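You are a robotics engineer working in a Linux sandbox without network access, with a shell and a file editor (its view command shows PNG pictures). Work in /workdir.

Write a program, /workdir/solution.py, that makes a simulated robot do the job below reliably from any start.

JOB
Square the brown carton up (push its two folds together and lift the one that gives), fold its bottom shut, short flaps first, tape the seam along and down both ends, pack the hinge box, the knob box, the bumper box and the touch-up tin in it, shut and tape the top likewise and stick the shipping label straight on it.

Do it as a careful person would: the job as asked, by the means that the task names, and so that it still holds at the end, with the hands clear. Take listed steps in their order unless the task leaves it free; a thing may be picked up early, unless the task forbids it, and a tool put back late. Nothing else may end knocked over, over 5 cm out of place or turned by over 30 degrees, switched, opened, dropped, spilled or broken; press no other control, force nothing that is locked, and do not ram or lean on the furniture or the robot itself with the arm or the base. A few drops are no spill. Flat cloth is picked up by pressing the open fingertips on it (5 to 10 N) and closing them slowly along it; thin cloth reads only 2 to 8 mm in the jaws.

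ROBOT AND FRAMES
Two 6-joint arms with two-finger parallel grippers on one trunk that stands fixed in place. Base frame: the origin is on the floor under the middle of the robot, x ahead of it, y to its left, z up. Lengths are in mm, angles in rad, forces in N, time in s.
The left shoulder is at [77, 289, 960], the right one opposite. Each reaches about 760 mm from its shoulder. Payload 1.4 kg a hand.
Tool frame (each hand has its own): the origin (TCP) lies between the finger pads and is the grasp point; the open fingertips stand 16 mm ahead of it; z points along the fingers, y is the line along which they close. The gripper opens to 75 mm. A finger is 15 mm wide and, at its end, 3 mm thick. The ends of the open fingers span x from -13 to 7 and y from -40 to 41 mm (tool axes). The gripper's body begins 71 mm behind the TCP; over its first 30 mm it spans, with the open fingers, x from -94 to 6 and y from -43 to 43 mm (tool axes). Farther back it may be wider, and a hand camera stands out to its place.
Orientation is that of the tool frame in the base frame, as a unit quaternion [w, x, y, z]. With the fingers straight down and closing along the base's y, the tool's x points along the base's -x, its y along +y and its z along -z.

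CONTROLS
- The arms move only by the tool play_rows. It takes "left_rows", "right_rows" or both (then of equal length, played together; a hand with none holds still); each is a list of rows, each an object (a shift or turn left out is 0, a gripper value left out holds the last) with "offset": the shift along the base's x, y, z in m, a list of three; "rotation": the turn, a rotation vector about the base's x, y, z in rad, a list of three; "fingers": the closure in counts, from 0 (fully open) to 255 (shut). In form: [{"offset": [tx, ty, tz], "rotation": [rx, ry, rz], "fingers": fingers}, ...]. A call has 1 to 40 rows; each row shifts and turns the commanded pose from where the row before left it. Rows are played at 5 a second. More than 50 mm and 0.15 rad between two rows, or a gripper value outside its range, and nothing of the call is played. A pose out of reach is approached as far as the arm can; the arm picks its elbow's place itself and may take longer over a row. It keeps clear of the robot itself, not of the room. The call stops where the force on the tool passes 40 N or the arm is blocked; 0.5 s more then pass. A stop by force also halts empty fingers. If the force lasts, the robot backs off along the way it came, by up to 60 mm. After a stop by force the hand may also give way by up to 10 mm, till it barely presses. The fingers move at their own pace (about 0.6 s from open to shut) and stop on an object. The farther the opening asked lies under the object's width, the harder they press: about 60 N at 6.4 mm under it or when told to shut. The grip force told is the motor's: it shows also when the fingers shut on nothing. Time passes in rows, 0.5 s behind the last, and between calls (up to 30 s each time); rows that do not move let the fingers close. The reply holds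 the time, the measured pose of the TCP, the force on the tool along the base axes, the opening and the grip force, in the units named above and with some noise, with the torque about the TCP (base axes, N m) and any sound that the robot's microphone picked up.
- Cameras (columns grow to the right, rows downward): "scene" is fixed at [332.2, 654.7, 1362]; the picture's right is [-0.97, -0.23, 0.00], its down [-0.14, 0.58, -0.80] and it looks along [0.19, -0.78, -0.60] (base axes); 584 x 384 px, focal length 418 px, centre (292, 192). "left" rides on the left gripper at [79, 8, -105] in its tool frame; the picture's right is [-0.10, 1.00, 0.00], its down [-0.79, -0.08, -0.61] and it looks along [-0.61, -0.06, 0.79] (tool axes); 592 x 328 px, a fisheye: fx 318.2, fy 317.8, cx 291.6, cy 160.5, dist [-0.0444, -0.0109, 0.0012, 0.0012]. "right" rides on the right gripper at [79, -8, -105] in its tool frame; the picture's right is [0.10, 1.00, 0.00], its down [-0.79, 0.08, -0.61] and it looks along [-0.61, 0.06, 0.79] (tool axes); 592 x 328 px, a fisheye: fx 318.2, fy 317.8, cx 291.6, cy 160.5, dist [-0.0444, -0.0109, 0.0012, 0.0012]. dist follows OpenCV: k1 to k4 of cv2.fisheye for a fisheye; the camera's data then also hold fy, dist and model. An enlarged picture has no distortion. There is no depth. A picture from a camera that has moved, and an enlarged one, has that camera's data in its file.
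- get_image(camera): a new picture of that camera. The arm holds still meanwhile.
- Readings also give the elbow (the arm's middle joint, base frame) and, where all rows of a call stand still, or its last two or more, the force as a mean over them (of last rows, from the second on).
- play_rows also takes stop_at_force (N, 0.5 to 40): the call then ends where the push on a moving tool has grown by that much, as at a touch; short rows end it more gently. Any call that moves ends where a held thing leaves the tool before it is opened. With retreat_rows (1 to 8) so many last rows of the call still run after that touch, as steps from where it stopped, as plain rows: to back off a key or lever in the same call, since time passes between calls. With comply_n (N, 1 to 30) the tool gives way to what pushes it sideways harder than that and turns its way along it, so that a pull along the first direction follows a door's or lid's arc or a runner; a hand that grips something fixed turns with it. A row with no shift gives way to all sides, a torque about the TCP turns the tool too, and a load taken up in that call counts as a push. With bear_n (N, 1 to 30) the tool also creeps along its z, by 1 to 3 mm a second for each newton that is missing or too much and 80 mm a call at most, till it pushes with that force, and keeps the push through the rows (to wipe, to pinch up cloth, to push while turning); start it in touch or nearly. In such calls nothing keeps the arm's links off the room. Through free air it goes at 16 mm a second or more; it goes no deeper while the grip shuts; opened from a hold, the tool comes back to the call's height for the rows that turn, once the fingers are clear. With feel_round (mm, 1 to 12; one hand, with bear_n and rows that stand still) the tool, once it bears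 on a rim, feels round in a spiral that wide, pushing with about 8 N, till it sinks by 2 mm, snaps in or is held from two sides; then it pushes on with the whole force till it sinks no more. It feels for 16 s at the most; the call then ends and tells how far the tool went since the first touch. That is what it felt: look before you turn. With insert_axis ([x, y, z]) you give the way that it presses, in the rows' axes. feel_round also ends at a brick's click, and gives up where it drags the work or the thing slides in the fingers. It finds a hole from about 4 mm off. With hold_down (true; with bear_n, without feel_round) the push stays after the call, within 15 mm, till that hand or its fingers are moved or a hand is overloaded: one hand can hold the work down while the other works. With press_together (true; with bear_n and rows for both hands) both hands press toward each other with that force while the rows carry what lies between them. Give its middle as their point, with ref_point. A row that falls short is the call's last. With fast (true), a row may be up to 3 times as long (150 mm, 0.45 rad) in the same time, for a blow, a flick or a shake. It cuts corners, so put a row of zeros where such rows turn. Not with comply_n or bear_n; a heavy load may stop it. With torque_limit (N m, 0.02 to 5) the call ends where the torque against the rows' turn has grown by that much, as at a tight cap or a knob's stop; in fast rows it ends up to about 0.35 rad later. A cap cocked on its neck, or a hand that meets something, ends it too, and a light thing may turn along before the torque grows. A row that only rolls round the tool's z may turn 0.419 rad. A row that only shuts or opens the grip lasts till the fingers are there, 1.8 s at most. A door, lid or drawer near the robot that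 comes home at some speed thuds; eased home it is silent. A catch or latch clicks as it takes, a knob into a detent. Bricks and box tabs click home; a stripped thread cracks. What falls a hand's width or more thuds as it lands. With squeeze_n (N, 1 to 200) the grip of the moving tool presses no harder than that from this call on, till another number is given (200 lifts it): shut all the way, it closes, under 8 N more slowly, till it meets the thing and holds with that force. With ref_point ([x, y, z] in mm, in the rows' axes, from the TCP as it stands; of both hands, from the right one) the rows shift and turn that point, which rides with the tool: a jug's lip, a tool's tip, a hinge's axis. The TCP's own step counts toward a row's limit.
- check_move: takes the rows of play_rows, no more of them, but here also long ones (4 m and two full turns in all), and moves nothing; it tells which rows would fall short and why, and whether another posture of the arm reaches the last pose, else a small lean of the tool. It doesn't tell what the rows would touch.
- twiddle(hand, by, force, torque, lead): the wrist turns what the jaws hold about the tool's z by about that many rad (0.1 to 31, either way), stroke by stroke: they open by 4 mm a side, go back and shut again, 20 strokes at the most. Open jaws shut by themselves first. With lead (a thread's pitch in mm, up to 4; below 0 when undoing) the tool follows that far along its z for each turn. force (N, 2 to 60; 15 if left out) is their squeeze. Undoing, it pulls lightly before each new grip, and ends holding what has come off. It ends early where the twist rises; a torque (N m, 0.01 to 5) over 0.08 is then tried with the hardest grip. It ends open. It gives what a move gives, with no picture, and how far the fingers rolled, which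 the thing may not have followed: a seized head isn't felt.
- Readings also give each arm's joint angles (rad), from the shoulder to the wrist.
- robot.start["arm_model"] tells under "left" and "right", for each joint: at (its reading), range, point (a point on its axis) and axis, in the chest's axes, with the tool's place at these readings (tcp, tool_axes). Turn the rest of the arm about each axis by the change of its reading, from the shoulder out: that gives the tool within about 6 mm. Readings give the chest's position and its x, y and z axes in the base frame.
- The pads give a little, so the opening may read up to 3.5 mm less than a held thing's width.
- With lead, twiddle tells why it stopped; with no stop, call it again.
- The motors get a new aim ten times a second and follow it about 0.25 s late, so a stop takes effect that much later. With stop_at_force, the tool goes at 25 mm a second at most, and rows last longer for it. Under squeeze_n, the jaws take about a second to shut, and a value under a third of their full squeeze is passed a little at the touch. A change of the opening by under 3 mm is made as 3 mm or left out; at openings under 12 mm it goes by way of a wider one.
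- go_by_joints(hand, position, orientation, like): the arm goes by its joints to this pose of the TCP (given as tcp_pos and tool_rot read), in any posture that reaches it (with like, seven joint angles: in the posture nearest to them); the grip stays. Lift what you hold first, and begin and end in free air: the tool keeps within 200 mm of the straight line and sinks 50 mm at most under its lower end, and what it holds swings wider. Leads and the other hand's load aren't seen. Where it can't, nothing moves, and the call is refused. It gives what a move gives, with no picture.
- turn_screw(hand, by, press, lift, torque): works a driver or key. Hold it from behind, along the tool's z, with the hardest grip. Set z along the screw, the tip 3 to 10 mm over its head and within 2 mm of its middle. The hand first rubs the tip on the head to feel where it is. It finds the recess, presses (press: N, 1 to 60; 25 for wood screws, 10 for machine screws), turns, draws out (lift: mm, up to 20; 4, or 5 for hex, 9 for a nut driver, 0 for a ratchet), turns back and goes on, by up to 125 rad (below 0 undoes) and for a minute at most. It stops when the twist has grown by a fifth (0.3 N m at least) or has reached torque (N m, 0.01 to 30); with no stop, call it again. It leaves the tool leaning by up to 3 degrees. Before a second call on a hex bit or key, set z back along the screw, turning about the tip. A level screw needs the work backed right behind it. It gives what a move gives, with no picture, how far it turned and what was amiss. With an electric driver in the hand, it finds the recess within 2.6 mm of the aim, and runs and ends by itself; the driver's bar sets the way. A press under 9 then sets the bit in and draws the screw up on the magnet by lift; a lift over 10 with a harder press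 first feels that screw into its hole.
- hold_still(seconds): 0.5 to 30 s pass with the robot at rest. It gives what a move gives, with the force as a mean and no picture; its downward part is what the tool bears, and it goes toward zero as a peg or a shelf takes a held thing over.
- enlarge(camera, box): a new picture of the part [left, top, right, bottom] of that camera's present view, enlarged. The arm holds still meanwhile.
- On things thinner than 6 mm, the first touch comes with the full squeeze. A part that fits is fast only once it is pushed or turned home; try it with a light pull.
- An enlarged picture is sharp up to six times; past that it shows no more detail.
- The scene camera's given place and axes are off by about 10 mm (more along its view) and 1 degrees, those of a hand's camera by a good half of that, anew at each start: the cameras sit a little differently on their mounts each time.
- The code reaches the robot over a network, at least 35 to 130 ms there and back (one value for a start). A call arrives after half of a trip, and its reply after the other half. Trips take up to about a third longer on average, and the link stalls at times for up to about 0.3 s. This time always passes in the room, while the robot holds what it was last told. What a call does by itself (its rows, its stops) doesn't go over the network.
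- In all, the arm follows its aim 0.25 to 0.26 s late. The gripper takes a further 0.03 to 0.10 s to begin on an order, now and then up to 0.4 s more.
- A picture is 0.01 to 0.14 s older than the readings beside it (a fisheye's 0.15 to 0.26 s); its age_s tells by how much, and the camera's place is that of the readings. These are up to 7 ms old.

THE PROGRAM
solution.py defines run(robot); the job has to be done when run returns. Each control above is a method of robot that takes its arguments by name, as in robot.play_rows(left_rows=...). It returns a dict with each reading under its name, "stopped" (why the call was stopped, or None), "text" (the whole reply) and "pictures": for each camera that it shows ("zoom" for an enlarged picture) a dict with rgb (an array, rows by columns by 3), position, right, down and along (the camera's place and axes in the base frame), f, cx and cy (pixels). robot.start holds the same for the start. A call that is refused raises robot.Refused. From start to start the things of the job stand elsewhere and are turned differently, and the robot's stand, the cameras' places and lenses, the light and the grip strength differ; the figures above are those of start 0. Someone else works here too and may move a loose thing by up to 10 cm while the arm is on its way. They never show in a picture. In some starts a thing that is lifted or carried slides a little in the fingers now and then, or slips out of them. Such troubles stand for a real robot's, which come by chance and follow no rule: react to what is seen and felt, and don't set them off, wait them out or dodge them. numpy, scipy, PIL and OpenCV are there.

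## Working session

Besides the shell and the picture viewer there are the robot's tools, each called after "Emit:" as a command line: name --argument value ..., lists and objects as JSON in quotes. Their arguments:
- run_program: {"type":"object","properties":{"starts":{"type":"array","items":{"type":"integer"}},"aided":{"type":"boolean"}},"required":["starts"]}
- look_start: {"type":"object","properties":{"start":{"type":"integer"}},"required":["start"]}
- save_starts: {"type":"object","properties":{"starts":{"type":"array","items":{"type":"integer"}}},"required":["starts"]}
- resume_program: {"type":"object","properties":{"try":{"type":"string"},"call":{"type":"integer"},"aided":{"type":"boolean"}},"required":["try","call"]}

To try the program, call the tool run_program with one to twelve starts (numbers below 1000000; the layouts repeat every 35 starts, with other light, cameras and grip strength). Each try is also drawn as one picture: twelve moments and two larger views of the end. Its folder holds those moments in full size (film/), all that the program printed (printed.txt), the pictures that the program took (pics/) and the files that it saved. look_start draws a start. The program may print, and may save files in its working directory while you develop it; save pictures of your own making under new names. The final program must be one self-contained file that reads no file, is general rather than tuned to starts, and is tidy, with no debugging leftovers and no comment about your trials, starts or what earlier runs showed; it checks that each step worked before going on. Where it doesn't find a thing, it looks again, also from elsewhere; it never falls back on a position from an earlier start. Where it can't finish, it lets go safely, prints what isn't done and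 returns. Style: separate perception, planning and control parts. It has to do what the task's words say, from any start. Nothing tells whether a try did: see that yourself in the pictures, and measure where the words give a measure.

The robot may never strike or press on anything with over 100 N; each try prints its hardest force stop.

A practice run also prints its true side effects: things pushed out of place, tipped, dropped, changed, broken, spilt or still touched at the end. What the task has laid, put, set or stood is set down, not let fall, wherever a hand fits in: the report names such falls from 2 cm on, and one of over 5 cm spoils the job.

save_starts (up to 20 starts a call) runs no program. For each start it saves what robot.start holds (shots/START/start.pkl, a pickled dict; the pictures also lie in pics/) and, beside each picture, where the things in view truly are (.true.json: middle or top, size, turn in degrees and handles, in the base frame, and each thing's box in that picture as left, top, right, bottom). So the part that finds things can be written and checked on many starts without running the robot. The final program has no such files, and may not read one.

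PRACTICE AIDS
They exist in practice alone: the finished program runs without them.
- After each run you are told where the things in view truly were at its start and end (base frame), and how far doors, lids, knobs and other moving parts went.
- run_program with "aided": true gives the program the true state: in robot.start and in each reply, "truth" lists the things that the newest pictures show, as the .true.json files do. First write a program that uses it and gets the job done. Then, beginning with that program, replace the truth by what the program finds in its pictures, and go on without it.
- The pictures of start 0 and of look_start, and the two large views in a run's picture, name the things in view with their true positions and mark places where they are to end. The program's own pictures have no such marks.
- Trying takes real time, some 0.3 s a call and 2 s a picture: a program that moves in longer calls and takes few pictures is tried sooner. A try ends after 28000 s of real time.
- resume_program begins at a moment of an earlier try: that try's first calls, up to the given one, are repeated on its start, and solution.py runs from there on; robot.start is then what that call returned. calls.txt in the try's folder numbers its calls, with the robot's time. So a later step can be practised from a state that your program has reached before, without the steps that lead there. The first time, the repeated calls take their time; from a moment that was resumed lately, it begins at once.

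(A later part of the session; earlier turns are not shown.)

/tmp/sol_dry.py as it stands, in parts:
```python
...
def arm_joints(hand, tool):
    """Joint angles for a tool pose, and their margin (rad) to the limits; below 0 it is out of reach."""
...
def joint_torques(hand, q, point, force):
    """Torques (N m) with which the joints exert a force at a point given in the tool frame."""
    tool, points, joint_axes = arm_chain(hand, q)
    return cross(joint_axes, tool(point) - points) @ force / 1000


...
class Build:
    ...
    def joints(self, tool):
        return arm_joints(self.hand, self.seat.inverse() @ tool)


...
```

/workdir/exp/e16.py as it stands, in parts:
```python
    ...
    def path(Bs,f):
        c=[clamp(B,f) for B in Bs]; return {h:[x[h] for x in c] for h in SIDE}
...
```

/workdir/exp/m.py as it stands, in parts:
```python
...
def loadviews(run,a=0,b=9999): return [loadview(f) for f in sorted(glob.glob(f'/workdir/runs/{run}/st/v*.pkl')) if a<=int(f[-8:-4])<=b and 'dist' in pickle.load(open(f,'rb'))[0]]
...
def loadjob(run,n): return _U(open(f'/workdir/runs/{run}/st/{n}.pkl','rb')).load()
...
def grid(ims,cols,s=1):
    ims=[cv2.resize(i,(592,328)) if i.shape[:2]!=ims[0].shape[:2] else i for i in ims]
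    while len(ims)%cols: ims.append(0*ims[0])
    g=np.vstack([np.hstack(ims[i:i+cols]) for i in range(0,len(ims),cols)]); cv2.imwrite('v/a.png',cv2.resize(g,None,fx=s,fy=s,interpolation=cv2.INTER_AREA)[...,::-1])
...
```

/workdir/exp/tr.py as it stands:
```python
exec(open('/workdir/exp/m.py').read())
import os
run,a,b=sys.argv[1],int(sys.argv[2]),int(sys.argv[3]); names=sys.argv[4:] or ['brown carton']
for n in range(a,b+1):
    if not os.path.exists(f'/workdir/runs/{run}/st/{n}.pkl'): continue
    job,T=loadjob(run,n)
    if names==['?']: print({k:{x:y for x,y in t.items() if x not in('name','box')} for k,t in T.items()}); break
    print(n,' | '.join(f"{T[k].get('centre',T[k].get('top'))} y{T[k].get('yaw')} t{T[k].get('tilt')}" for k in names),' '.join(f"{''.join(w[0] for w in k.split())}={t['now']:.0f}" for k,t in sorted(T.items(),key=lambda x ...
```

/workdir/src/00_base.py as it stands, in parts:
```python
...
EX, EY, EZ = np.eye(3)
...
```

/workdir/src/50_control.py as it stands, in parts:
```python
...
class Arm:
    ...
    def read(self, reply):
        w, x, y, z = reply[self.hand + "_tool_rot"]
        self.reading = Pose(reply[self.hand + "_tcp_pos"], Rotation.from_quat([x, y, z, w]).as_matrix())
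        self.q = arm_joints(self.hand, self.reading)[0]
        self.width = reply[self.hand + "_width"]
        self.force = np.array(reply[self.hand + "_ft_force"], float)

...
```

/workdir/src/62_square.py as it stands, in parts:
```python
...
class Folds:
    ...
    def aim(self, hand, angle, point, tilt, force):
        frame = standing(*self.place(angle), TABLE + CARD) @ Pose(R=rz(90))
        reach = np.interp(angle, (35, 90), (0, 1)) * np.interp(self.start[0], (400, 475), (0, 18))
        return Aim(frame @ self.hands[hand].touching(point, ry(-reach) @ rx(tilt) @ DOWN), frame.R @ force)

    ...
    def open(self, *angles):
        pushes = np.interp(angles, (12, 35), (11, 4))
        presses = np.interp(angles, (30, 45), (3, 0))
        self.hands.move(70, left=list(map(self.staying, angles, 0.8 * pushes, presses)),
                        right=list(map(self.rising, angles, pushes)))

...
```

View /workdir/runs/068_start8/film.png

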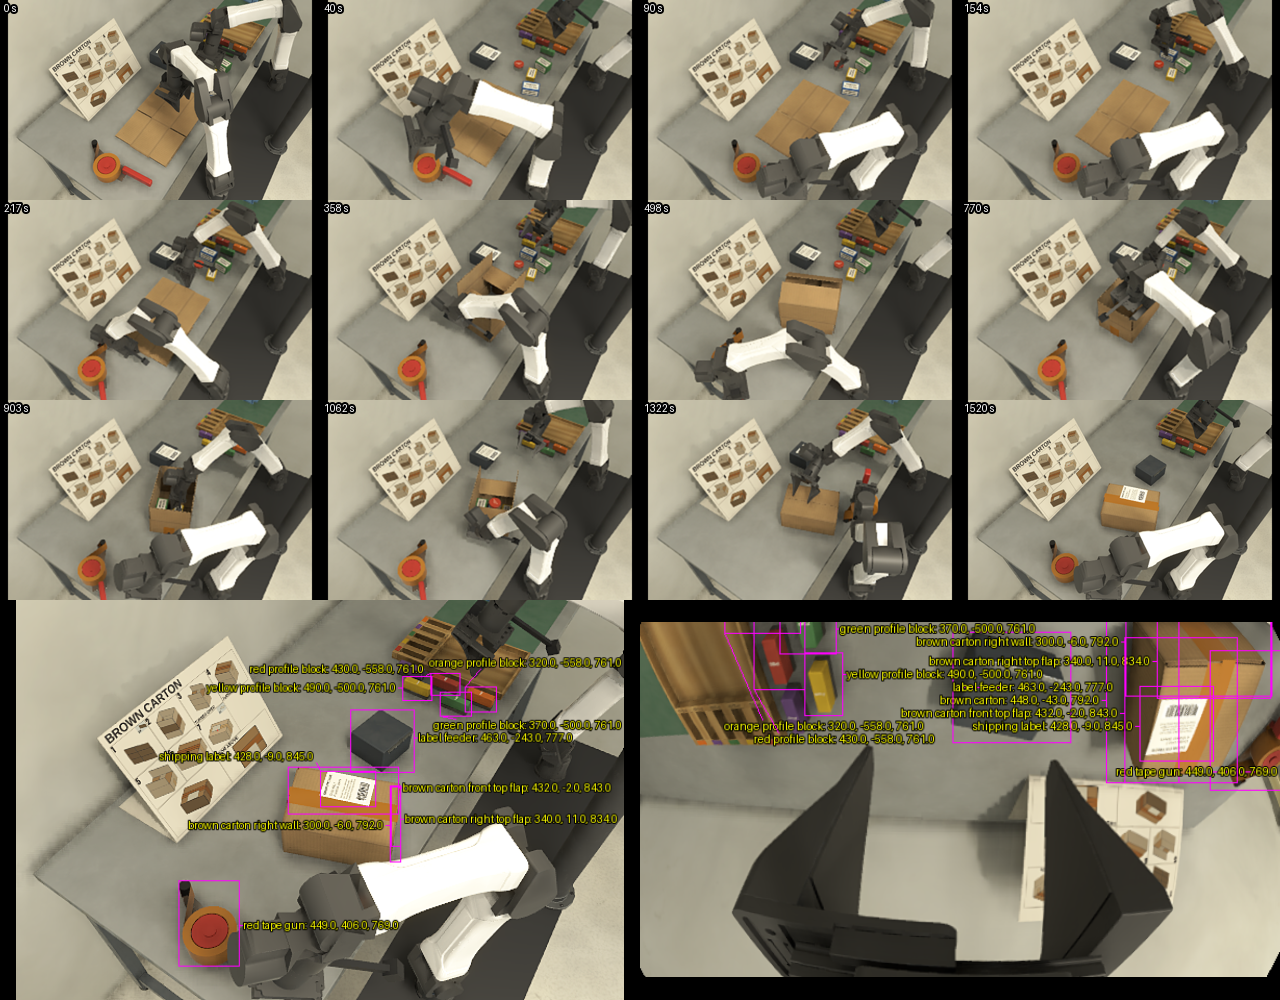

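```bash
cd /workdir; python3 exp/tr.py 068_start8 751 789 "shipping label" "label feeder" | cut -c1-200; awk '/== 20 return_gun/,0' runs/068_start8/log.txt | cut -c1-150 | head -32
```

```text
751 [615.0, -260.0, 815.0] y-90.0 t0 | [641.0, -260.0, 777.0] y-90.0 t0 
752 [615.0, -260.0, 815.0] y-90.0 t0 | [641.0, -260.0, 777.0] y-90.0 t0 
753 [615.0, -260.0, 815.0] y-90.0 t0 | [641.0, -260.0, 777.0] y-90.0 t0 
755 [615.0, -260.0, 815.0] y-90.0 t0 | [641.0, -260.0, 777.0] y-90.0 t0 
756 [615.0, -260.0, 815.0] y-90.0 t0 | [641.0, -260.0, 777.0] y-90.0 t0 
758 [615.0, -260.0, 815.0] y-90.0 t0 | [641.0, -260.0, 777.0] y-90.0 t0 
759 [615.0, -260.0, 815.0] y-90.0 t0 | [641.0, -260.0, 777.0] y-90.0 t0 
760 [615.0, -260.0, 815.0] y-90.0 t0 | [641.0, -260.0, 777.0] y-90.0 t0 
761 [615.0, -260.0, 815.0] y-90.0 t0 | [641.0, -260.0, 777.0] y-90.0 t0 
763 [615.0, -260.0, 815.0] y-90.0 t0 | [641.0, -260.0, 777.0] y-90.0 t0 
764 [615.0, -260.0, 815.0] y-90.0 t0 | [641.0, -260.0, 777.0] y-90.0 t0 
765 [615.0, -260.0, 815.0] y-90.0 t0 | [641.0, -260.0, 777.0] y-90.0 t0 
766 [615.0, -260.0, 819.0] y-90.0 t0 | [641.0, -260.0, 777.0] y-90.0 t0 
767 [591.0, -261.0, 819.0] y-91.0 t0 | [617.0, -261.0, 777.0] y-91.0 t0 
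768 [518.0, -261.0, 821.0] y-92.0 t0 | [543.0, -262.0, 777.0] y-92.0 t0 
769 [486.0, -264.0, 851.0] y-92.0 t33 | [487.0, -264.0, 803.0] y-92.0 t33 
771 [486.0, -264.0, 851.0] y-92.0 t33 | [487.0, -264.0, 803.0] y-92.0 t33 
772 [448.0, 0.0, 942.0] y-72.0 t37 | [463.0, -243.0, 777.0] y-100.0 t0 
774 [446.0, 1.0, 943.0] y-71.0 t37 | [463.0, -243.0, 777.0] y-100.0 t0 
775 [442.0, 0.0, 948.0] y-71.0 t36 | [463.0, -243.0, 777.0] y-100.0 t0 
776 [429.0, -7.0, 852.0] y-72.0 t0 | [463.0, -243.0, 777.0] y-100.0 t0 
777 [429.0, -8.0, 852.0] y-72.0 t0 | [463.0, -243.0, 777.0] y-100.0 t0 
778 [429.0, -8.0, 852.0] y-71.0 t1 | [463.0, -243.0, 777.0] y-100.0 t0 
779 [428.0, -8.0, 850.0] y-71.0 t0 | [463.0, -243.0, 777.0] y-100.0 t0 
780 [428.0, -9.0, 845.0] y-71.0 t0 | [463.0, -243.0, 777.0] y-100.0 t0 
781 [428.0, -9.0, 845.0] y-71.0 t0 | [463.0, -243.0, 777.0] y-100.0 t0 
782 [428.0, -9.0, 845.0] y-71.0 t0 | [463.0, -243.0, 777.0] y-100.0 t0 
783 [428.0, -9.0, 845.0] y-71.0 t0 | [463.0, -243.0, 777.0] y-100.0 t0 
784 [428.0, -9.0, 845.0] y-71.0 t0 | [463.0, -243.0, 777.0] y-100.0 t0 
785 [428.0, -9.0, 845.0] y-71.0 t0 | [463.0, -243.0, 777.0] y-100.0 t0 
786 [428.0, -9.0, 845.0] y-71.0 t0 | [463.0, -243.0, 777.0] y-100.0 t0 
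788 [428.0, -9.0, 845.0] y-71.0 t0 | [463.0, -243.0, 777.0] y-100.0 t0 
789 [428.0, -9.0, 845.0] y-71.0 t0 | [463.0, -243.0, 777.0] y-100.0 t0 
== 20 return_gun  at call 751 t1445.3 cpu 110 real 2505
#752 t1448.0 l aim [ 209.6  491.1 1051.1] err [5.1 4.3 9.3] [ 2.  -1.4  0.2] P [ 0.3  0.5 -4.4] w 74.8 g 9
  LEAN [-4.7] [1.  1.  1.  1.  0.8]
#753 t1451.8 r aim [ 523.7 -249.9  860. ] err [ 1.   3.  -6.6] [-0.2  0.8  0. ] P [-7.9 -1.2  4.5] w 30.2 g 9
   APP label (([ 6.4, -5. ,  0. ]), (-3.5)) 0.66
#756 t1454.8 r aim [ 552.2 -249.8  815. ] err [ 1.6  3.2 -5.8] [-0.4  0.8  0.2] P [-6.8 -0.8  4.1] w 30.2 g 3
#758 t1456.9 r aim [ 552.2 -249.8  815. ] err [4.4 2.5 0. ] [-0.1 -0.5 -0.2] P [-8.2 -0.7  4.1] w 30.2 g 18
#759 t1457.9 r aim [ 552.2 -249.8  815. ] err [-0.9  1.7 -1.8] [-0.   0.   0.3] P [-7.5 -0.9  4. ] w 30.2 g 18
#760 t1458.9 r aim [ 552.2 -249.8  815. ] err [-0.1 -0.3  2.2] [-0.  -0.5 -0. ] P [-6.2 -0.6  3.1] w 30.2 g 13
#761 t1460.1 r aim [ 580.2 -250.9  815. ] err [1.6 0.6 3.4] [-0.  -1.   0.2] P [-8.  -0.9  3.9] w 30.2 g 13
#763 t1462.2 r aim [ 580.2 -250.9  815. ] err [ 0.9 -0.9  2.1] [-0.  -0.4  0.1] P [-6.7 -0.6  3.1] w 30.2 g 20
#764 t1463.2 r aim [ 580.2 -250.9  815. ] err [ 1.2 -2.5  2. ] [ 0.1 -0.3 -0.5] P [-6.6 -0.4  3. ] w 30.2 g 17
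#765 t1464.2 r aim [ 580.2 -250.9  815. ] err [-0.7 -0.6 -3.6] [0.1 0.6 0.1] P [-9. -1.  5.] w 30.2 g 10
#766 t1465.6 r aim [ 580.2 -250.9  815. ] err [2.3 0.1 4.4] [-0.6 -1.3  0.4] P [-8.2 -0.9  3.5] w 5.2 g 18
#767 t1467.6 r aim [ 552.2 -249.8  820. ] err [ 5.9 -1.9  0.1] [-1.3 -0.4 -0.1] P [-16.   -1.    7.9] w 5.5 g 17
#768 t1470.1 r aim [ 500.2 -247.6  860. ] err [-16.   -6.5 -39.3] [-1.8  7.5 -1.1] P [-11.7   0.   11.6] w 6.7 g 40
#769 t1472.5 r aim [ 500.2 -247.6  965. ] err [-47.6  -8.6 -95.7] [-2.8 18.5 -0.7] P [-6.3  0.4 15.4] w 2.9 g 110
#772 t1476.2 r aim [411.8  -4.3 975.1] err [ 3.7  0.9 -6.8] [-0.4  0.4 -0.3] P [-9.1 -5.4  4.7] w 0.3 g 3
#774 t1478.3 r aim [411.8  -4.3 975.1] err [ 2.8  2.1 -4.9] [-0.2  0.4 -0.1] P [-6.2 -3.8  2.8] w 0.3 g 12
#775 t1479.3 r aim [411.8  -4.3 975.1] err [-1.2  0.7 -0.4] [-0.1  0.2  0.1] P [-4.8 -3.1  2.2] w 0.3 g 11
#776 t1483.9 r aim [387.7 -13.9 854.1] err [2.3 1.3 2.9] [ 0.1 -0.2 -0.2] P [-7.3 -4.2  4.2] w 0.3 g 12
#777 t1488.2 l aim [459.2  14.6 875.1] err [-0.7 -0.5 -4.6] [ 0.1 -0.2  0.6] P [-0.6  0.6  0.5] w 0.0 g 9
#778 t1491.1 l aim [459.2  14.6 845.1] err [-6.   2.   0.1] [0.7 1.  0.6] P [-0.8  0.9 -1.6] w 0.0 g 32
#779 t1492.5 r aim [387.7 -13.9 854.1] err [2.8 1.5 3.8] [ 0.3 -0.8 -0.7] P [-7.2 -3.8  3.6] w 10.1 g 13
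#780 t1494.0 r aim [357.  -26.1 861.1] err [2.2 0.8 2.7] [ 0.1 -0.4  0. ] P [-6.4 -3.8  3.5] w 10.4 g 12
#781 t1495.5 r aim [319.8 -40.9 905.1] err [1.7 1.  1.5] [ 0.6 -0.6  0.1] P [-7.8 -4.8  3.6] w 10.4 g 11
#782 t1499.8 r aim [ 286.9 -316.4 1051.4] err [ 3.3  3.8 -4.2] [0.1 0.2 0.5] P [-1.  -0.5  2.1] w 75.1 g 7
#783 t1504.3 l aim [426.7   1.6 845.1] err [-4.   2.2  0.4] [0.4 0.4 0.1] P [-1.1  1.1 -1.5] w 0.0 g 32
#784 t1508.5 l aim [392.3 -12.1 845.1] err [-4.5  3.2  0.1] [0.4 0.4 0.1] P [-1.   1.1 -1.6] w 0.0 g 31
#785 t1510.9 l aim [392.3 -12.1 885.1] err [ 0.   1.8 -6.7] [0.3 0.1 0.4] P [-0.9  0.6  1. ] w 0.0 g 24
#786 t1515.6 l aim [423.9 -17.2 907.4] err [-0.2  2.  -6.4] [0.7 0.4 0.1] P [-0.3  0.2  0.5] w 74.8 g 23
  T#788  BBF=90 FBF=90 LBF=90 BTF=90 FTF=90 LTF=99 RTF=96 BW=92 LW=88 RW=88 C=[448.0, -43.0, 792.0] yaw -159.0 tilt 90
```

```bash
cd /workdir; cat exp/m.py
```

```text
import glob
for f in sorted(glob.glob('/workdir/src/[0-8]*.py')): exec(open(f).read())
np.set_printoptions(linewidth=200,suppress=True,precision=2)
import json,pickle,sys
def truths(k): return {t['name']:t for f in glob.glob(f'/workdir/shots/{k}/pics/*.true.json') for t in json.load(open(f))['things']}
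def flat_truth(T):
    t=T.get('brown carton inside') 
    if t: return np.r_[vec(*t['top'][:2])+45*vec(-sind(t['yaw']),cosd(t['yaw'])),t['yaw']]
    t=T['brown carton left wall']; yaw=np.degrees(np.arctan2(-t['axis'][1],-t['axis'][0]))-90
    return np.r_[vec(*t['centre'][:2])+35*vec(cosd(yaw),sind(yaw)),yaw]
def loadview(f):
    p,cam,P,R,post,hid,T=pickle.load(open(f,'rb')); p['rgb']=cv2.imdecode(p['rgb'],1); v=View(p,cam); v.pose=Pose(P,R); v.posture=post; v.hidden=cv2.imdecode(hid,0); v.T=T; v.n=int(f[-8:-4]); return v
def loadviews(run,a=0,b=9999): return [loadview(f) for f in sorted(glob.glob(f'/workdir/runs/{run}/st/v*.pkl')) if a<=int(f[-8:-4])<=b and 'dist' in pickle.load(open(f,'rb'))[0]]
log=print
class _U(pickle.Unpickler):
    def persistent_load(s,i): return None
    def find_class(s,m,n): return globals()[n] if n in globals() and not m.startswith(('numpy','scipy')) else super().find_class(m,n)
def loadjob(run,n): return _U(open(f'/workdir/runs/{run}/st/{n}.pkl','rb')).load()
def surveyed(k):
    run=f'066_start{k}'; job,T=loadjob(run,72); vs=loadviews(run,0,72)
    for v in vs:
        if v.posture is not None:
            v.width=75; v.blockers=job.hands[OTHER[v.camera]].spheres+(0,0,0,12); v.ride(job.hands[v.camera].build,6)
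    return job,vs,T
KS=[4,12,14,17,22,24,26,28,29,30]
def grid(ims,cols,s=1):
    ims=[cv2.resize(i,(592,328)) if i.shape[:2]!=ims[0].shape[:2] else i for i in ims]
    while len(ims)%cols: ims.append(0*ims[0])
    g=np.vstack([np.hstack(ims[i:i+cols]) for i in range(0,len(ims),cols)]); cv2.imwrite('v/a.png',cv2.resize(g,None,fx=s,fy=s,interpolation=cv2.INTER_AREA)[...,::-1])
def gauge_of(job,k):
    f=flat_truth(truths(k)); return Pose((*job.place[:2],0),rz(job.place[2]))@Pose((*f[:2],0),rz(f[2])).inverse()
def tp(T,n,g): t=T[n]; return g@Pose(t['centre'],rz(t['yaw']))
def crops(vs,look,solids,rad=70,size=160,reach=15):
    out=[]; c=np.mean([s[0] for s in solids],0)
    for v in vs:
        px=v.project(c)[0]
        if not(0<px[0]<v.rgb.shape[1] and 0<px[1]<v.rgb.shape[0]): continue
        r=rad*v.focal[0]/np.linalg.norm(c-v.pose.p); s=size/2/r
        M=np.array([[s,0,size/2-s*px[0]],[0,s,size/2-s*px[1]]])
        W=lambda im,f=cv2.INTER_LINEAR: cv2.warpAffine(im,M,(size,size),flags=f)
        if W(v.hidden).mean()>0.9: continue
        im=W(v.rgb).copy()
        for m,col in ((v.hidden,(90,90,90)),(v.blots(look.colours),(255,0,255))):
            cv2.drawContours(im,cv2.findContours((W(m*255)>127).astype(np.uint8),cv2.RETR_LIST,cv2.CHAIN_APPROX_NONE)[0],-1,col,1)
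        uv=np.mgrid[:size,:size][::-1].reshape(2,-1).T
        inside=(ray_gaps(v.pose.p,v.rays((uv-M[:,2])/s)@v.pose.R.T,solids)<0).reshape(size,size).astype(np.uint8)
        cv2.drawContours(im,cv2.findContours(inside,cv2.RETR_LIST,cv2.CHAIN_APPROX_NONE)[0],-1,(0,255,255),1)
        ra=v.outline(look,solids,reach,4)
        if len(ra):
            for p in v.project(v.pose(ra*100))*s+M[:,2]: cv2.circle(im,tuple(map(int,p.round())),1,(255,0,0),-1)
        cv2.putText(im,str(v.n),(2,12),0,0.4,(255,255,0)); out.append(im)
    return out
class Eyes: pass
def overlay(v,solids,look=None,reach=15):
    im=v.rgb.copy(); uv=np.mgrid[:328:2,:592:2][::-1].reshape(2,-1).T
    inside=cv2.resize((ray_gaps(v.pose.p,v.rays(uv)@v.pose.R.T,solids)<0).reshape(164,296).astype(np.uint8),(592,328))
    cv2.drawContours(im,cv2.findContours(inside,cv2.RETR_LIST,cv2.CHAIN_APPROX_NONE)[0],-1,(0,255,255),1)
    ra=v.outline(look or LOOKS['carton'],solids,reach,4)
    if len(ra):
        for p in v.project(v.pose(ra*100)): cv2.circle(im,tuple(map(int,p.round())),2,(255,0,0),-1)
    cv2.putText(im,str(v.n),(2,20),0,0.7,(255,255,0),2); return im
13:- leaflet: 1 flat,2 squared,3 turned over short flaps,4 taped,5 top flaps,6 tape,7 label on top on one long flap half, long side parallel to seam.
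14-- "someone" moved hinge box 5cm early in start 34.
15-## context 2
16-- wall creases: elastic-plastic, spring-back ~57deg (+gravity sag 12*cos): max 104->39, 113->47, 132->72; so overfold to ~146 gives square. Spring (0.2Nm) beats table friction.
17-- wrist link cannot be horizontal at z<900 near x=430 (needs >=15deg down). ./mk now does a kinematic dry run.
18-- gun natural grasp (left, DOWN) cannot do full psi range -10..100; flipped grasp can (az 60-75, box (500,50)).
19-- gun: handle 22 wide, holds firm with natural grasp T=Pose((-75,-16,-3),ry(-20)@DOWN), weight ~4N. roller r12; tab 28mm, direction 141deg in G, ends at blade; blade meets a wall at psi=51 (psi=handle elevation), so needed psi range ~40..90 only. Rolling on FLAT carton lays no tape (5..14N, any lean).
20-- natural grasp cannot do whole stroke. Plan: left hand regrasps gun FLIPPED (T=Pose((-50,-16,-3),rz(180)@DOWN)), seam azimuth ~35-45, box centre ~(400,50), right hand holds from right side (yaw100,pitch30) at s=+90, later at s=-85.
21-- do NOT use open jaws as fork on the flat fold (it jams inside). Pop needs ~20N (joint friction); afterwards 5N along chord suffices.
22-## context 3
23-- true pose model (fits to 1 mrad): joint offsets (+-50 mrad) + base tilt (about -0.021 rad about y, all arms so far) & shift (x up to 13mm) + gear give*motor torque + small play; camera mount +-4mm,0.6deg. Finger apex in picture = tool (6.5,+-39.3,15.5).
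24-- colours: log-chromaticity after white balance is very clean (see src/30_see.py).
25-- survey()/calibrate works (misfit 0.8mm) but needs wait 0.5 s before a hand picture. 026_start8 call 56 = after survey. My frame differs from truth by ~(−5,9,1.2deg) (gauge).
--
```

```bash
cd /workdir; for s in 10 12; do awk '/== 20 return_gun/,0' runs/068_start$s/log.txt | cut -c1-150 | head -17 | tail -15; done; python3 exp/tr.py 068_start10 931 955 "shipping label" "label feeder" | cut -c1-200 | uniq -f1;  python3 exp/tr.py 068_start12 895 920 "shipping label" "label feeder" | cut -c1-200 | uniq -f1
python3 - <<'E'
exec(open('exp/m.py').read())
ims=[]
for s,a,b in ((8,751,789),(10,931,967),(12,895,931)):
    vs=loadviews(f'068_start{s}',a,b); print([v.n for v in vs]); ims+=[v.rgb for v in vs[:3]]
    print({k:vs[0].T[k] for k in ('label feeder','shipping label') if k in vs[0].T})
grid(ims,3,0.8)
E
```

```text
  LEAN [-11.5] [1.  1.  1.  1.  0.7]
#933 t1812.4 r aim [ 586.7 -278.5  860. ] err [-2.7  0.3 -5.4] [-0.   0.9 -0.1] P [0.6 0.1 0. ] w 30.2 g 11
   APP label (([ 5.6, -8.1,  0. ]), (-1.6)) 0.63
#936 t1815.5 r aim [ 613.6 -280.7  815. ] err [-2.  -0.5 -5.3] [0.  0.9 0.1] P [-0.4 -0.1  0.5] w 30.2 g 6
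#938 t1817.7 r aim [ 613.6 -280.7  815. ] err [-1.   0.5 -4.5] [-0.1  0.7 -0.2] P [-1.6 -0.2  1.1] w 30.2 g 35
#939 t1818.7 r aim [ 613.6 -280.7  815. ] err [0.8 0.8 1. ] [-0.  -0.3  0. ] P [-1.2 -0.2  0.7] w 30.2 g 34
#940 t1820.0 r aim [ 641.3 -276.5  815. ] err [2.2 0.4 7.2] [-0.  -1.7 -0.1] P [ 0.2  0.  -0.5] w 30.2 g 16
#942 t1822.2 r aim [ 641.3 -276.5  815. ] err [0.  0.  0.3] [-0.1 -0.2 -0.3] P [ 0.3  0.2 -0.5] w 30.2 g 15
#943 t1823.7 r aim [ 641.3 -276.5  815. ] err [1.  0.4 4.8] [-1.6 -1.4  1.5] P [ 2.9  0.1 -1.8] w 5.4 g 19
#944 t1825.7 r aim [ 613.6 -280.7  820. ] err [6.3 3.7 1.3] [-2.2 -1.4  1.3] P [-9.4 -1.7  3.4] w 5.0 g 16
#945 t1828.2 r aim [ 562.2 -288.5  860. ] err [-0.6 -0.2 -0.9] [-1.6  0.1  0.5] P [ 1.3  0.2 -0.4] w 0.4 g 7
#946 t1830.6 r aim [ 562.2 -288.5  965. ] err [ 0.2 -0.2 -1.1] [-1.5 -0.1  0.6] P [ 0.   0.  -0.1] w 0.4 g 18
#949 t1834.7 r aim [413.9  -6.9 975.1] err [-1.1 -0.3 -2.5] [-0.4  0.2  0.1] P [ 0.9  0.5 -0.4] w 0.4 g 7
#951 t1836.9 r aim [413.9  -6.9 975.1] err [-1. -1. -2.] [-0.2  0.3  0.1] P [ 0.9  0.5 -0.4] w 0.4 g 17
#952 t1837.9 r aim [413.9  -6.9 975.1] err [ 0.9 -0.3  1.4] [ 0.1 -0.  -0.2] P [ 0.4  0.4 -0.3] w 0.4 g 26
  LEAN [-9.8] [1.  0.8 0.8 1.  0.6]
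#897 t1690.9 r aim [ 475.8 -214.5  860. ] err [-3.5 -0.2 -9.4] [-0.4  2.   0.2] P [-2.  -0.3  1.9] w 30.0 g 3
   APP label (([ 5.4, -8.3,  0. ]), (-1.2)) 0.67
#900 t1693.8 r aim [ 503.2 -221.6  815. ] err [-3.   2.1 -7.2] [-0.3  1.2  1. ] P [-1.4 -0.7  1.2] w 30.0 g 7
#902 t1695.8 r aim [ 503.2 -221.6  815. ] err [ 0.8  0.9 -0.8] [0.1 0.2 0.2] P [-1.9 -0.4  1. ] w 30.0 g 23
#903 t1697.0 r aim [ 531.1 -222.7  815. ] err [ 1.1  1.5 -0.7] [ 0.2 -0.5  0.3] P [-2.  -0.5  0.6] w 30.0 g 12
#905 t1699.0 r aim [ 531.1 -222.7  815. ] err [-1.4  1.3 -4.5] [0.2 0.6 0.3] P [-0.7 -0.5  0.1] w 30.0 g 7
#906 t1700.0 r aim [ 531.1 -222.7  815. ] err [-0.4  1.1  0.2] [0.1 0.1 0.2] P [ 0.1 -0.3 -0.2] w 30.0 g 10
#907 t1701.4 r aim [ 531.1 -222.7  815. ] err [ 1.5  0.9 12.5] [-0.7 -1.8  0.5] P [ 4.6  0.1 -2.9] w 0.3 g 13
#908 t1703.3 r aim [ 503.2 -221.6  820. ] err [-0.4 -0.4 -0.4] [-0.2 -0.  -0. ] P [ 0.1 -0.1 -0.3] w 0.3 g 13
#909 t1705.7 r aim [ 451.2 -219.7  860. ] err [2.  1.9 2.8] [ 0.4 -0.6 -0. ] P [-1.7 -0.5  0.1] w 0.3 g 8
#910 t1708.1 r aim [ 451.2 -219.7  965. ] err [-0.1 -1.2  0.3] [ 0.4 -0.4 -0.4] P [-1.4 -0.1 -0.1] w 0.3 g 12
#913 t1711.4 r aim [411.2  -4.6 975.1] err [ 0.8  0.2 -2.3] [0.  0.3 0.2] P [-2.5 -1.8  0.9] w 0.3 g 3
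#915 t1713.4 r aim [411.2  -4.6 975.1] err [ 0.3  1.8 -1.4] [-0.2  0.  -0.2] P [-2.1 -1.5  0.5] w 0.3 g 10
#916 t1714.3 r aim [411.2  -4.6 975.1] err [-2.   1.  -0.7] [-0.3  0.1  0.4] P [-1.5 -1.4  0.6] w 0.3 g 10
931 [676.0, -267.0, 815.0] y-80.0 t0 | [702.0, -262.0, 777.0] y-80.0 t0 
943 [677.0, -266.0, 818.0] y-80.0 t0 | [702.0, -262.0, 777.0] y-80.0 t0 
944 [654.0, -268.0, 818.0] y-81.0 t3 | [680.0, -264.0, 777.0] y-80.0 t0 
945 [594.0, -279.0, 840.0] y-81.0 t27 | [624.0, -271.0, 777.0] y-81.0 t0 
946 [590.0, -280.0, 939.0] y-81.0 t37 | [624.0, -271.0, 777.0] y-81.0 t0 
949 [437.0, 13.0, 948.0] y-65.0 t37 | [624.0, -271.0, 777.0] y-81.0 t0 
951 [437.0, 14.0, 950.0] y-65.0 t37 | [624.0, -271.0, 777.0] y-81.0 t0 
952 [439.0, 14.0, 953.0] y-65.0 t36 | [624.0, -271.0, 777.0] y-81.0 t0 
953 [437.0, 12.0, 950.0] y-65.0 t38 | [624.0, -271.0, 777.0] y-81.0 t0 
954 [425.0, 4.0, 855.0] y-66.0 t6 | [624.0, -271.0, 777.0] y-81.0 t0 
895 [565.0, -210.0, 815.0] y-90.0 t0 | [591.0, -210.0, 777.0] y-90.0 t0 
907 [567.0, -210.0, 823.0] y-91.0 t3 | [591.0, -210.0, 777.0] y-90.0 t0 
908 [534.0, -213.0, 825.0] y-92.0 t29 | [591.0, -210.0, 777.0] y-90.0 t0 
909 [484.0, -208.0, 841.0] y-92.0 t28 | [591.0, -210.0, 777.0] y-90.0 t0 
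910 [479.0, -208.0, 939.0] y-92.0 t36 | [591.0, -210.0, 777.0] y-90.0 t0 
912 [479.0, -208.0, 939.0] y-92.0 t37 | [591.0, -210.0, 777.0] y-90.0 t0 
913 [429.0, 21.0, 947.0] y-64.0 t37 | [591.0, -210.0, 777.0] y-90.0 t0 
915 [429.0, 22.0, 946.0] y-65.0 t37 | [591.0, -210.0, 777.0] y-90.0 t0 
916 [426.0, 22.0, 947.0] y-64.0 t37 | [591.0, -210.0, 777.0] y-90.0 t0 
917 [426.0, 21.0, 946.0] y-64.0 t37 | [591.0, -210.0, 777.0] y-90.0 t0 
918 [415.0, 9.0, 853.0] y-65.0 t3 | [591.0, -210.0, 777.0] y-90.0 t0 
919 [416.0, 8.0, 853.0] y-66.0 t4 | [591.0, -210.0, 777.0] y-90.0 t0 
920 [416.0, 7.0, 853.0] y-66.0 t3 | [591.0, -210.0, 777.0] y-90.0 t0 
[751, 755, 771, 788]
{'label feeder': {'name': 'label feeder', 'centre': [641.0, -260.0, 777.0], 'size': [120.0, 118.0, 75.0], 'yaw': -90.0, 'tilt': 0, 'foot_top_z': [740.0, 815.0]}, 'shipping label': {'name': 'shipping label', 'centre': [615.0, -260.0, 815.0], 'size': [76.0, 114.0, 0.0], 'yaw': -90.0, 'tilt': 0, 'foot_top_z': [814.0, 816.0]}}
[931, 935, 948, 966]
{'shipping label': {'name': 'shipping label', 'centre': [676.0, -267.0, 815.0], 'size': [76.0, 114.0, 0.0], 'yaw': -80.0, 'tilt': 0, 'foot_top_z': [814.0, 816.0]}}
[895, 899, 912, 930]
{'label feeder': {'name': 'label feeder', 'centre': [591.0, -210.0, 777.0], 'size': [120.0, 118.0, 75.0], 'yaw': -90.0, 'tilt': 0, 'foot_top_z': [740.0, 815.0]}, 'shipping label': {'name': 'shipping label', 'centre': [565.0, -210.0, 815.0], 'size': [76.0, 114.0, 0.0], 'yaw': -90.0, 'tilt': 0, 'foot_top_z': [814.0, 816.0]}}
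```

View /workdir/v/a.png

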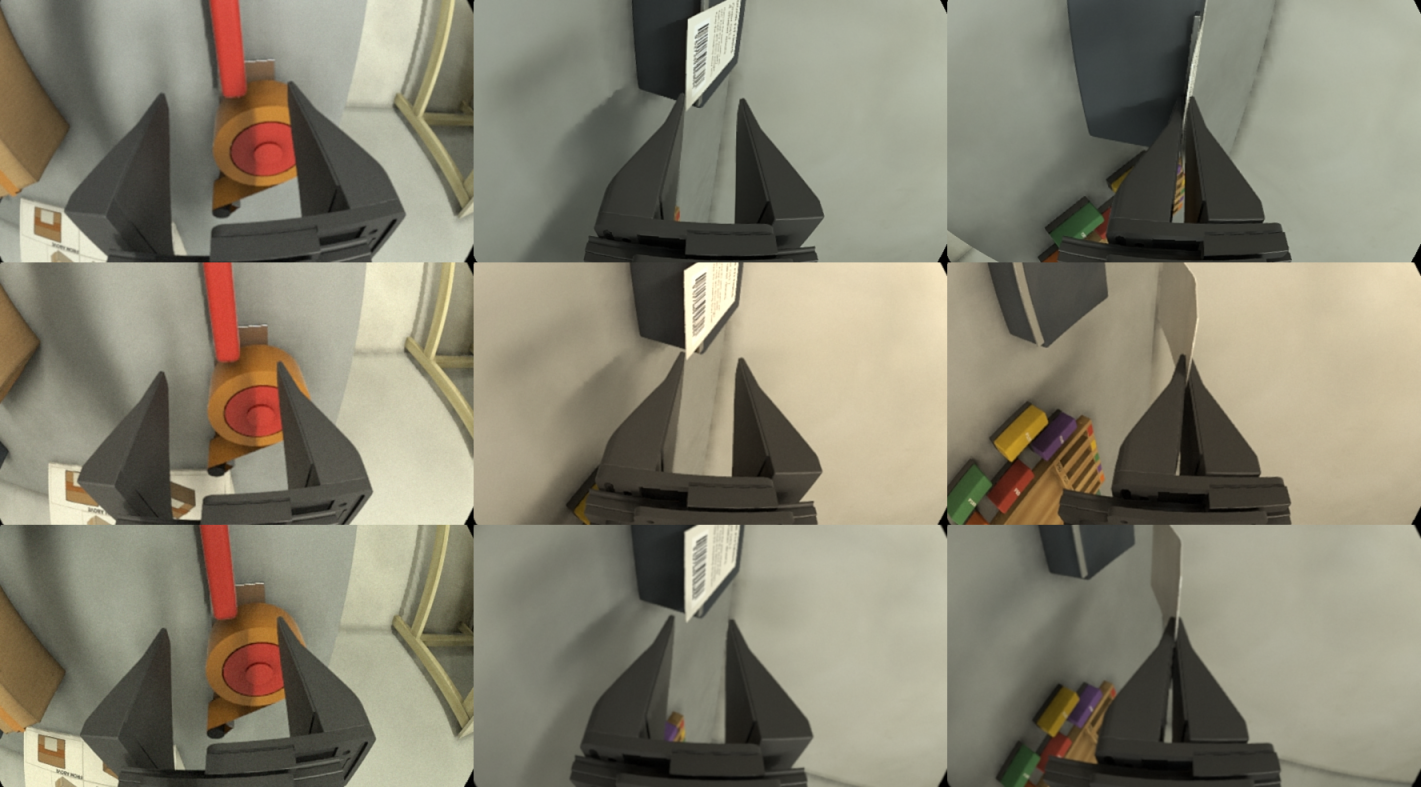

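```bash
cd /workdir; f(){ awk -v a=$2 -v b=$3 '/^#[0-9]/{n=substr($1,2)+0} n>=a&&n<=b' runs/068_start$1/log.txt | grep -E "^  R |HOLD|FAIL|TEXT|BARE|AT " | cut -c1-110; }; echo 8a; f 8 255 275; echo 8b; f 8 625 650;  echo 12; f 12 722 745; echo 10; f 10 370 400
```

```text
8a
  HOLD [48.2  0.1  2.1]
  R [-142.7    0.   -43. ] [-142.2   10.2  -58.2] [-0.5  1.6  2.1] [39, 85]
  TEXT 266 heard: rip
  R [-135.7    0.   -43. ] [-131.     2.3  -46.4] [ 4.8  0.6 -0.9] [51, 92]
  TEXT 267 heard: rip
  R [-135.7    0.   -25. ] [-128.2   -1.4  -27.2] [ 5.7 -6.  -5.5] [48, 93]
  TEXT 268 heard: rip
  R [-135.7    0.    -7.5] [-127.2    1.    -7.3] [ 6.1 -8.9 -7.2] [46, 93]
  R [-135.7    0.    -7.3] [-134.5    1.9  -10.6] [ 0.  -0.9 -1.6] [34, 83]
  R [-133.7    0.    15. ] [-130.    -0.2   12.5] [ 0.  -4.4 -3.9] [32, 83]
  R [-116.    0.   15.] [-112.5    1.6   13.5] [-0.5 -0.4 -1.8] [30, 83]
  R [-112.    0.   12.] [-110.3   -1.7   11.9] [-0.3  0.4 -1.8] [8, 83]
  TEXT 273 heard: rip
  R [-112.    0.   12.] [-112.2   -2.7   13.2] [ 0.1  0.5 -7.4] [47, 83]
  TEXT 274 heard: rip
  R [-57.5   0.   12. ] [-62.8  -2.2  11.7] [ 0.7  0.2 -7.8] [27, 83]
  R [-53.7   0.   12. ] [-61.2  -3.1  11.6] [ 0.8  0.9 -7.4] [27, 83]
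8b
  HOLD [45.7  4.5  1.8]
  R [-142.7    0.   -43. ] [-143.5    1.4  -47. ] [-0.9 11.9  8.3] [28, 86]
  TEXT 636 heard: rip
  R [-135.7    0.   -43. ] [-130.6    5.4  -48.3] [ 2.2 14.2 11.4] [56, 98]
  TEXT 637 heard: rip
  R [-135.7    0.   -25. ] [-131.1   -3.5  -21.6] [ 5.7 -3.2 -3.8] [49, 98]
  TEXT 638 heard: rip
  R [-135.7    0.   -11.4] [-130.9   -1.1  -10. ] [ 5.9 -5.3 -5.2] [51, 98]
  R [-135.7    0.   -10. ] [-136.5   -0.9   -9.3] [-0.1  0.5 -0.4] [31, 85]
  R [-133.7    0.    15. ] [-133.4   -2.3   19.2] [ 0.6 -7.5 -7. ] [26, 85]
  R [-133.9    0.    12.1] [-134.7    4.9    5.3] [-1.1  4.6  4.1] [33, 85]
  R [-133.2    0.    18.9] [-130.8   -2.7   25.4] [ 0.8 -8.9 -7.9] [23, 86]
  R [-135.2    0.    11.6] [-134.3    8.2    1. ] [-1.3  4.8  4.7] [37, 86]
FAIL the tape gun's roller is stuck 4 ['tape_seam', 'start_tape', 'steer']
  TEXT 647 heard: snap
12
  HOLD [49.3 -0.1  0.8]
  R [-142.7    0.   -43. ] [-141.     8.4  -50.6] [-0.   3.2  2.6] [32, 81]
  TEXT 732 heard: rip
  R [-135.7    0.   -43. ] [-138.5    0.8  -45.3] [4.7 4.8 5.6] [58, 94]
  TEXT 733 heard: rip
  R [-135.7    0.   -25. ] [-137.6  -10.6  -14.3] [  7.1  -8.6 -10.5] [49, 93]
  TEXT 734 heard: rip
  R [-135.7    0.   -32.5] [-137.6   -3.2  -29.8] [4.7 5.2 5.9] [54, 93]
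  TEXT 735 heard: rip
  R [-135.7    0.   -13.1] [-90.1 -12.9  16.3] [ 4.3 -7.8 -9.5] [25, 93]
  TEXT 736 heard: rip
  R [-135.7    0.   -30.8] [-68.  -17.6  15.3] [-2.7  5.   2.4] [12, 93]
  R [-135.7    0.   -47.8] [-61.6 -29.4  16.5] [-3.   5.1  0.5] [3, 93]
  R [-135.7    0.   -65.6] [-55.7 -40.5  18.3] [-1.6  1.9 -3.8] [19, 93]
FAIL the tape gun's roller is stuck 4 ['tape_seam', 'start_tape', 'steer']
  TEXT 742 heard: snap
10
   BARE [0.01]
  HOLD [50.  -1.5 -0. ]
  R [-142.7   -0.   -43. ] [-143.2   11.2  -56.8] [-0.4 -0.8  0.7] [49, 81]
  R [-135.7    0.   -43. ] [-134.2    0.4  -45.1] [ 6.1  0.1 -1. ] [55, 90]
  R [-135.7    0.   -25. ] [-130.3   -8.6  -14.8] [ 7.5 -9.1 -8.6] [45, 90]
  R [-135.7    0.   -32.1] [-130.5   -2.3  -31. ] [5.  4.9 4.2] [51, 90]
  R [-135.7    0.   -11.9] [-129.9   -5.5   -7.1] [ 7.3 -8.4 -7.7] [48, 90]
  R [-135.7    0.    -7.1] [-133.2   -6.3   -0. ] [ 1.5 -5.1 -4.7] [27, 80]
  R [-133.7   -0.    15. ] [-131.8   -4.3   21. ] [ 1.5 -9.  -8.1] [26, 80]
  R [-135.     0.    10.8] [-135.4   -0.1   10.9] [ 0.6 -3.  -2.6] [32, 80]
  R [-133.9   -0.    13.7] [-133.2   -3.7   19.3] [ 1.5 -8.8 -7.7] [27, 80]
  R [-134.3    0.    10.7] [-134.6    2.4    6.6] [ 0.4 -1.8 -1.3] [35, 80]
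  R [-116.    0.   15.] [-117.     0.4   10.8] [ 0.6 -2.1 -1.6] [34, 80]
  R [-112.   -0.   12.] [-112.7   -2.3   11.5] [ 0.  -0.2 -1.6] [10, 80]
  R [-112.   -0.   12.] [-111.7   -3.7   12.8] [ 0.   0.4 -7.1] [43, 80]
  R [-55.  -0.  12.] [-62.   -3.1  11.1] [ 0.8  0.6 -7.5] [23, 80]
  R [-50.1   0.   12. ] [-60.1  -3.7  11. ] [ 1.1  1.  -7.5] [24, 80]
  R [-46.6   0.   12. ] [-56.9  -3.4  10.7] [ 1.1  0.9 -7.5] [23, 80]
  R [-46.6   0.   12. ] [-56.6  -3.6  11.4] [ 1.2  0.8 -9.7] [40, 78]
  R [30.  0. 12.] [28.6  0.5  8.4] [ 0.6  0.4 -7.4] [18, 79]
  R [88.  0. 12.] [88.5  1.8  7.6] [ 0.6  0.1 -7. ] [19, 79]
  R [110.6   0.   12. ] [111.    2.3   7.4] [ 0.6  0.  -7.4] [21, 79]
```

```bash
cd /workdir; cat > exp/je.py <<'E'
exec(open('exp/m.py').read())
import os
np.set_printoptions(precision=0,formatter={'float':lambda x:f'{x:4.0f}'})
run,hand,a,b=sys.argv[1],sys.argv[2],int(sys.argv[3]),int(sys.argv[4])
last=None
for n in range(a,b+1):
    if not os.path.exists(f'runs/{run}/st/{n}.pkl'): continue
    job,T=loadjob(run,n); A=job.hands[hand]
    qa=A.build.joints(A.aim.pose)[0]; qt=A.build.joints(A.pose)[0]; qc=arm_joints(hand,A.command)[0]
    if last is None: print('q',np.degrees(qa), 'lever z',joint_torques(hand,qa,A.contact,EZ)*1000)
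    print(n,'daim',(qa-(qa if last is None else last))*1000,'err',(qt-qa)*1000,'cmd-q',(qc-A.q)*1000,'sense',A.sense*9,'trim',A.trim*1000,'S'*int(A.strained)); last=qa
E
python3 exp/je.py 068_start8 left 630 644; python3 exp/je.py 068_start10 left 378 394
```

```text
q [  63  -18  163  -54   85   -1] lever z [   0 -347 -427 -237    0  -38]
630 daim [   0    0    0    0    0    0] err [   4   14    8    4    8    0] cmd-q [   5  -12   -4 -109  -24   -8] sense [   9    9    9   -9   -9   -9] trim [   0    0    0    0    0    0] 
631 daim [-141   35  -10  -25 -141   33] err [   7   13   -5    7   12   -1] cmd-q [  -5  -20   -4  -79  -10    3] sense [  -9    9   -9   -9   -9    9] trim [   0    0    0    0    0    0] 
633 daim [   0    0    0    0    0    0] err [  -3   12    9   -5   -6    2] cmd-q [ -10  -47   -5 -105  -19   19] sense [  -9   -9    9   -9   -9    9] trim [  -5    0    0   -7   -9    2] 
634 daim [   0    0    0    0    0    0] err [   4    5   -4   -7    5    5] cmd-q [  -7  -22   -5  -72  -12    0] sense [   9   -9   -9    9    9    9] trim [  -5  -10    0   -7   -9    2] 
635 daim [   0    0    0    0    0    0] err [   3    3    9   -3   -0   -1] cmd-q [ -16  -53   -4  -61  -25   -4] sense [  -9   -9    9    9   -9   -9] trim [  -5  -15    0   -0   -9    2] 
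636 daim [ -32   10   -5   -4  -32   -0] err [  -3    4   12   -1    0  -21] cmd-q [ -26  -28  -27 -108   76 -103] sense [  -9    9   -7   -3   -9   -9] trim [  -5  -15    0   -0   -9    2] S
637 daim [  -1  -77  -46  124   -1   -0] err [  -3    5   -1  -18   -1  -11] cmd-q [ -26  -29  -16  -92   77 -113] sense [  -9   -9   -9    9   -9   -9] trim [  -5  -15    0   -0   -9    2] S
638 daim [  -1  -48  -39   86   -1   -0] err [  -4   -1    8  -18   -3  -15] cmd-q [ -26  -23  -24  -91   79 -109] sense [  -9   -9   -9    9   -9   -9] trim [  -5  -15    0   -0   -9    2] S
639 daim [ -22    3   -8    5  -22   -0] err [  10   -4    6   -8   -2  -13] cmd-q [ -13  -19  -16  -71    1    4] sense [  -9    0   -9    9   -9   -9] trim [  -5  -15    0   -0   -9    2] 
640 daim [ -10  -61  -78  140  -10   -0] err [   9  -12    8  -12    2  -12] cmd-q [ -11  -10  -17  -60   -9   15] sense [  -9   -9   -9    9   -9   -9] trim [  -5  -15    0   -0   -9    2] 
641 daim [   1    6   10  -16    1    0] err [   6   -2   15    3    1  -11] cmd-q [ -14  -11  -10 -104  -19    5] sense [  -5    9    9   -9   -5   -9] trim [  -5  -15    0   -0   -9    2] 
642 daim [  -4  -13  -23   36   -4   -0] err [   4  -14    1   -7    4  -10] cmd-q [  -7   -9  -10  -65  -11   14] sense [  -9   -9   -9    9   -9   -9] trim [  -5  -15    0   -0   -9    2] 
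643 daim [  10   12   25  -37   10    0] err [  -1   -2   24    2    2  -11] cmd-q [   4  -11  -18 -104    6    5] sense [   9    9    9   -9    9   -9] trim [  -5  -15    0   -0   -9    2] 
644 daim [  -4  -87 -184  295   -1  -11] err [   5  -10   18  -11    4    4] cmd-q [  -8  -12  -27  -60  -11    1] sense [  -3   -9   -9    9   -2   -9] trim [  -5  -15    0   -0   -9    2] 
q [  62  -28  147  -28   86   -1] lever z [   0 -358 -480 -237    0  -39]
378 daim [   0    0    0    0    0    0] err [   4    7    3   35    4   -3] cmd-q [   5   -6    1 -139   13   -5] sense [   9    9    9   -9    9   -9] trim [   0    0    0    0    0    0] 
379 daim [-134   23   -3  -20 -134   33] err [   7    5   10   33   16   -6] cmd-q [ -14   -4  -33 -134  -32   25] sense [  -9    9   -0   -9   -9    9] trim [   0    0    0    0    0    0] 
381 daim [   0    0    0    0    0    0] err [   4    1    0    3   -2   -3] cmd-q [  -7  -10  -10 -105   -8    9] sense [  -9   -9   -9   -9   -9    9] trim [  -6    0    0  -30  -12    4] 
382 daim [ -31    8   -4   -4  -31   -0] err [  -7    6    2   -3  -18   -7] cmd-q [ -24  -15  -18 -131   90 -114] sense [  -9    9   -9   -9   -9    8] trim [  -6    0    0  -30  -12    4] S
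383 daim [  -1  -21  -63   84   -1   -0] err [  -8   -1    1  -41  -10   -8] cmd-q [ -24   -8  -16  -95   83 -114] sense [  -9   -9   -9    9   -9    8] trim [  -6    0    0  -30  -12    4] S
384 daim [   0    7   25  -32    0    0] err [ -11    5    5  -19  -10   -9] cmd-q [ -22  -14  -20 -115   83 -113] sense [  -8    9    9   -9   -8    8] trim [  -6    0    0  -30  -12    4] S
385 daim [  -1  -17  -73   90   -1   -0] err [  -9    5    2  -29   -9  -10] cmd-q [ -23  -14  -17 -107   82 -112] sense [  -9   -9   -9    9   -9    8] trim [  -6    0    0  -30  -12    4] S
386 daim [ -26    4  -21   17  -26   -0] err [  -2    2   -3  -24   -7   -5] cmd-q [  -4  -10   -8  -84    2   -2] sense [  -9    3   -9    9   -9    7] trim [  -6    0    0  -30  -12    4] 
387 daim [ -10   -5  -85   90  -10   -0] err [  -3   -5    2  -21   -9   -5] cmd-q [  -2   -4  -12  -81   -3   11] sense [  -9   -9   -9    9   -9    7] trim [  -6    0    0  -30  -12    4] 
388 daim [   6   -1   17  -16    6    0] err [  -4   -5    7   -6  -14   -2] cmd-q [  -1   -4  -16  -95    1    8] sense [   9   -9    9   -9    9    7] trim [  -6    0    0  -30  -12    4] 
389 daim [  -5    1  -12   11   -5   -0] err [   0   -2   -4  -11   -5   -3] cmd-q [  -4   -7   -6  -90   -6    9] sense [  -7   -6   -9    9   -7    7] trim [  -6    0    0  -30  -12    4] 
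390 daim [   2    0   12  -12    2    0] err [  -2   -3   11   -0   -9   -4] cmd-q [  -2   -6  -20 -100   -2   10] sense [  -1   -6    9   -9   -1    7] trim [  -6    0    0  -30  -12    4] 
391 daim [ -77   24  -29    5  -77   -1] err [  -1    6    6   -5   -0    6] cmd-q [  -3  -15  -15  -94  -10    1] sense [  -9    9   -9    7   -9    4] trim [  -6    0    0  -30  -12    4] 
392 daim [ -16    7    9  -15  -16   -0] err [  -5    6    4  -16  -12    6] cmd-q [  -9    3   10  -70  -18   14] sense [  -9    9    9   -9   -9    3] trim [  -6    0    0  -30  -12    4] 
393 daim [   0    0    0    0    0    0] err [  -5    5    7  -24  -18    1] cmd-q [  -9   28   39   65  -12   36] sense [  -9    9    9   -9   -9    3] trim [  -6    0    0  -30  -12    4] 
394 daim [-237  130  -79  -49 -237   31] err [  -1    3   10  -27  -22   24] cmd-q [ -12   32   -4   65   -8   18] sense [  -9    9   -9   -9   -9    9] trim [  -6    0    0  -30  -12    4] 
```

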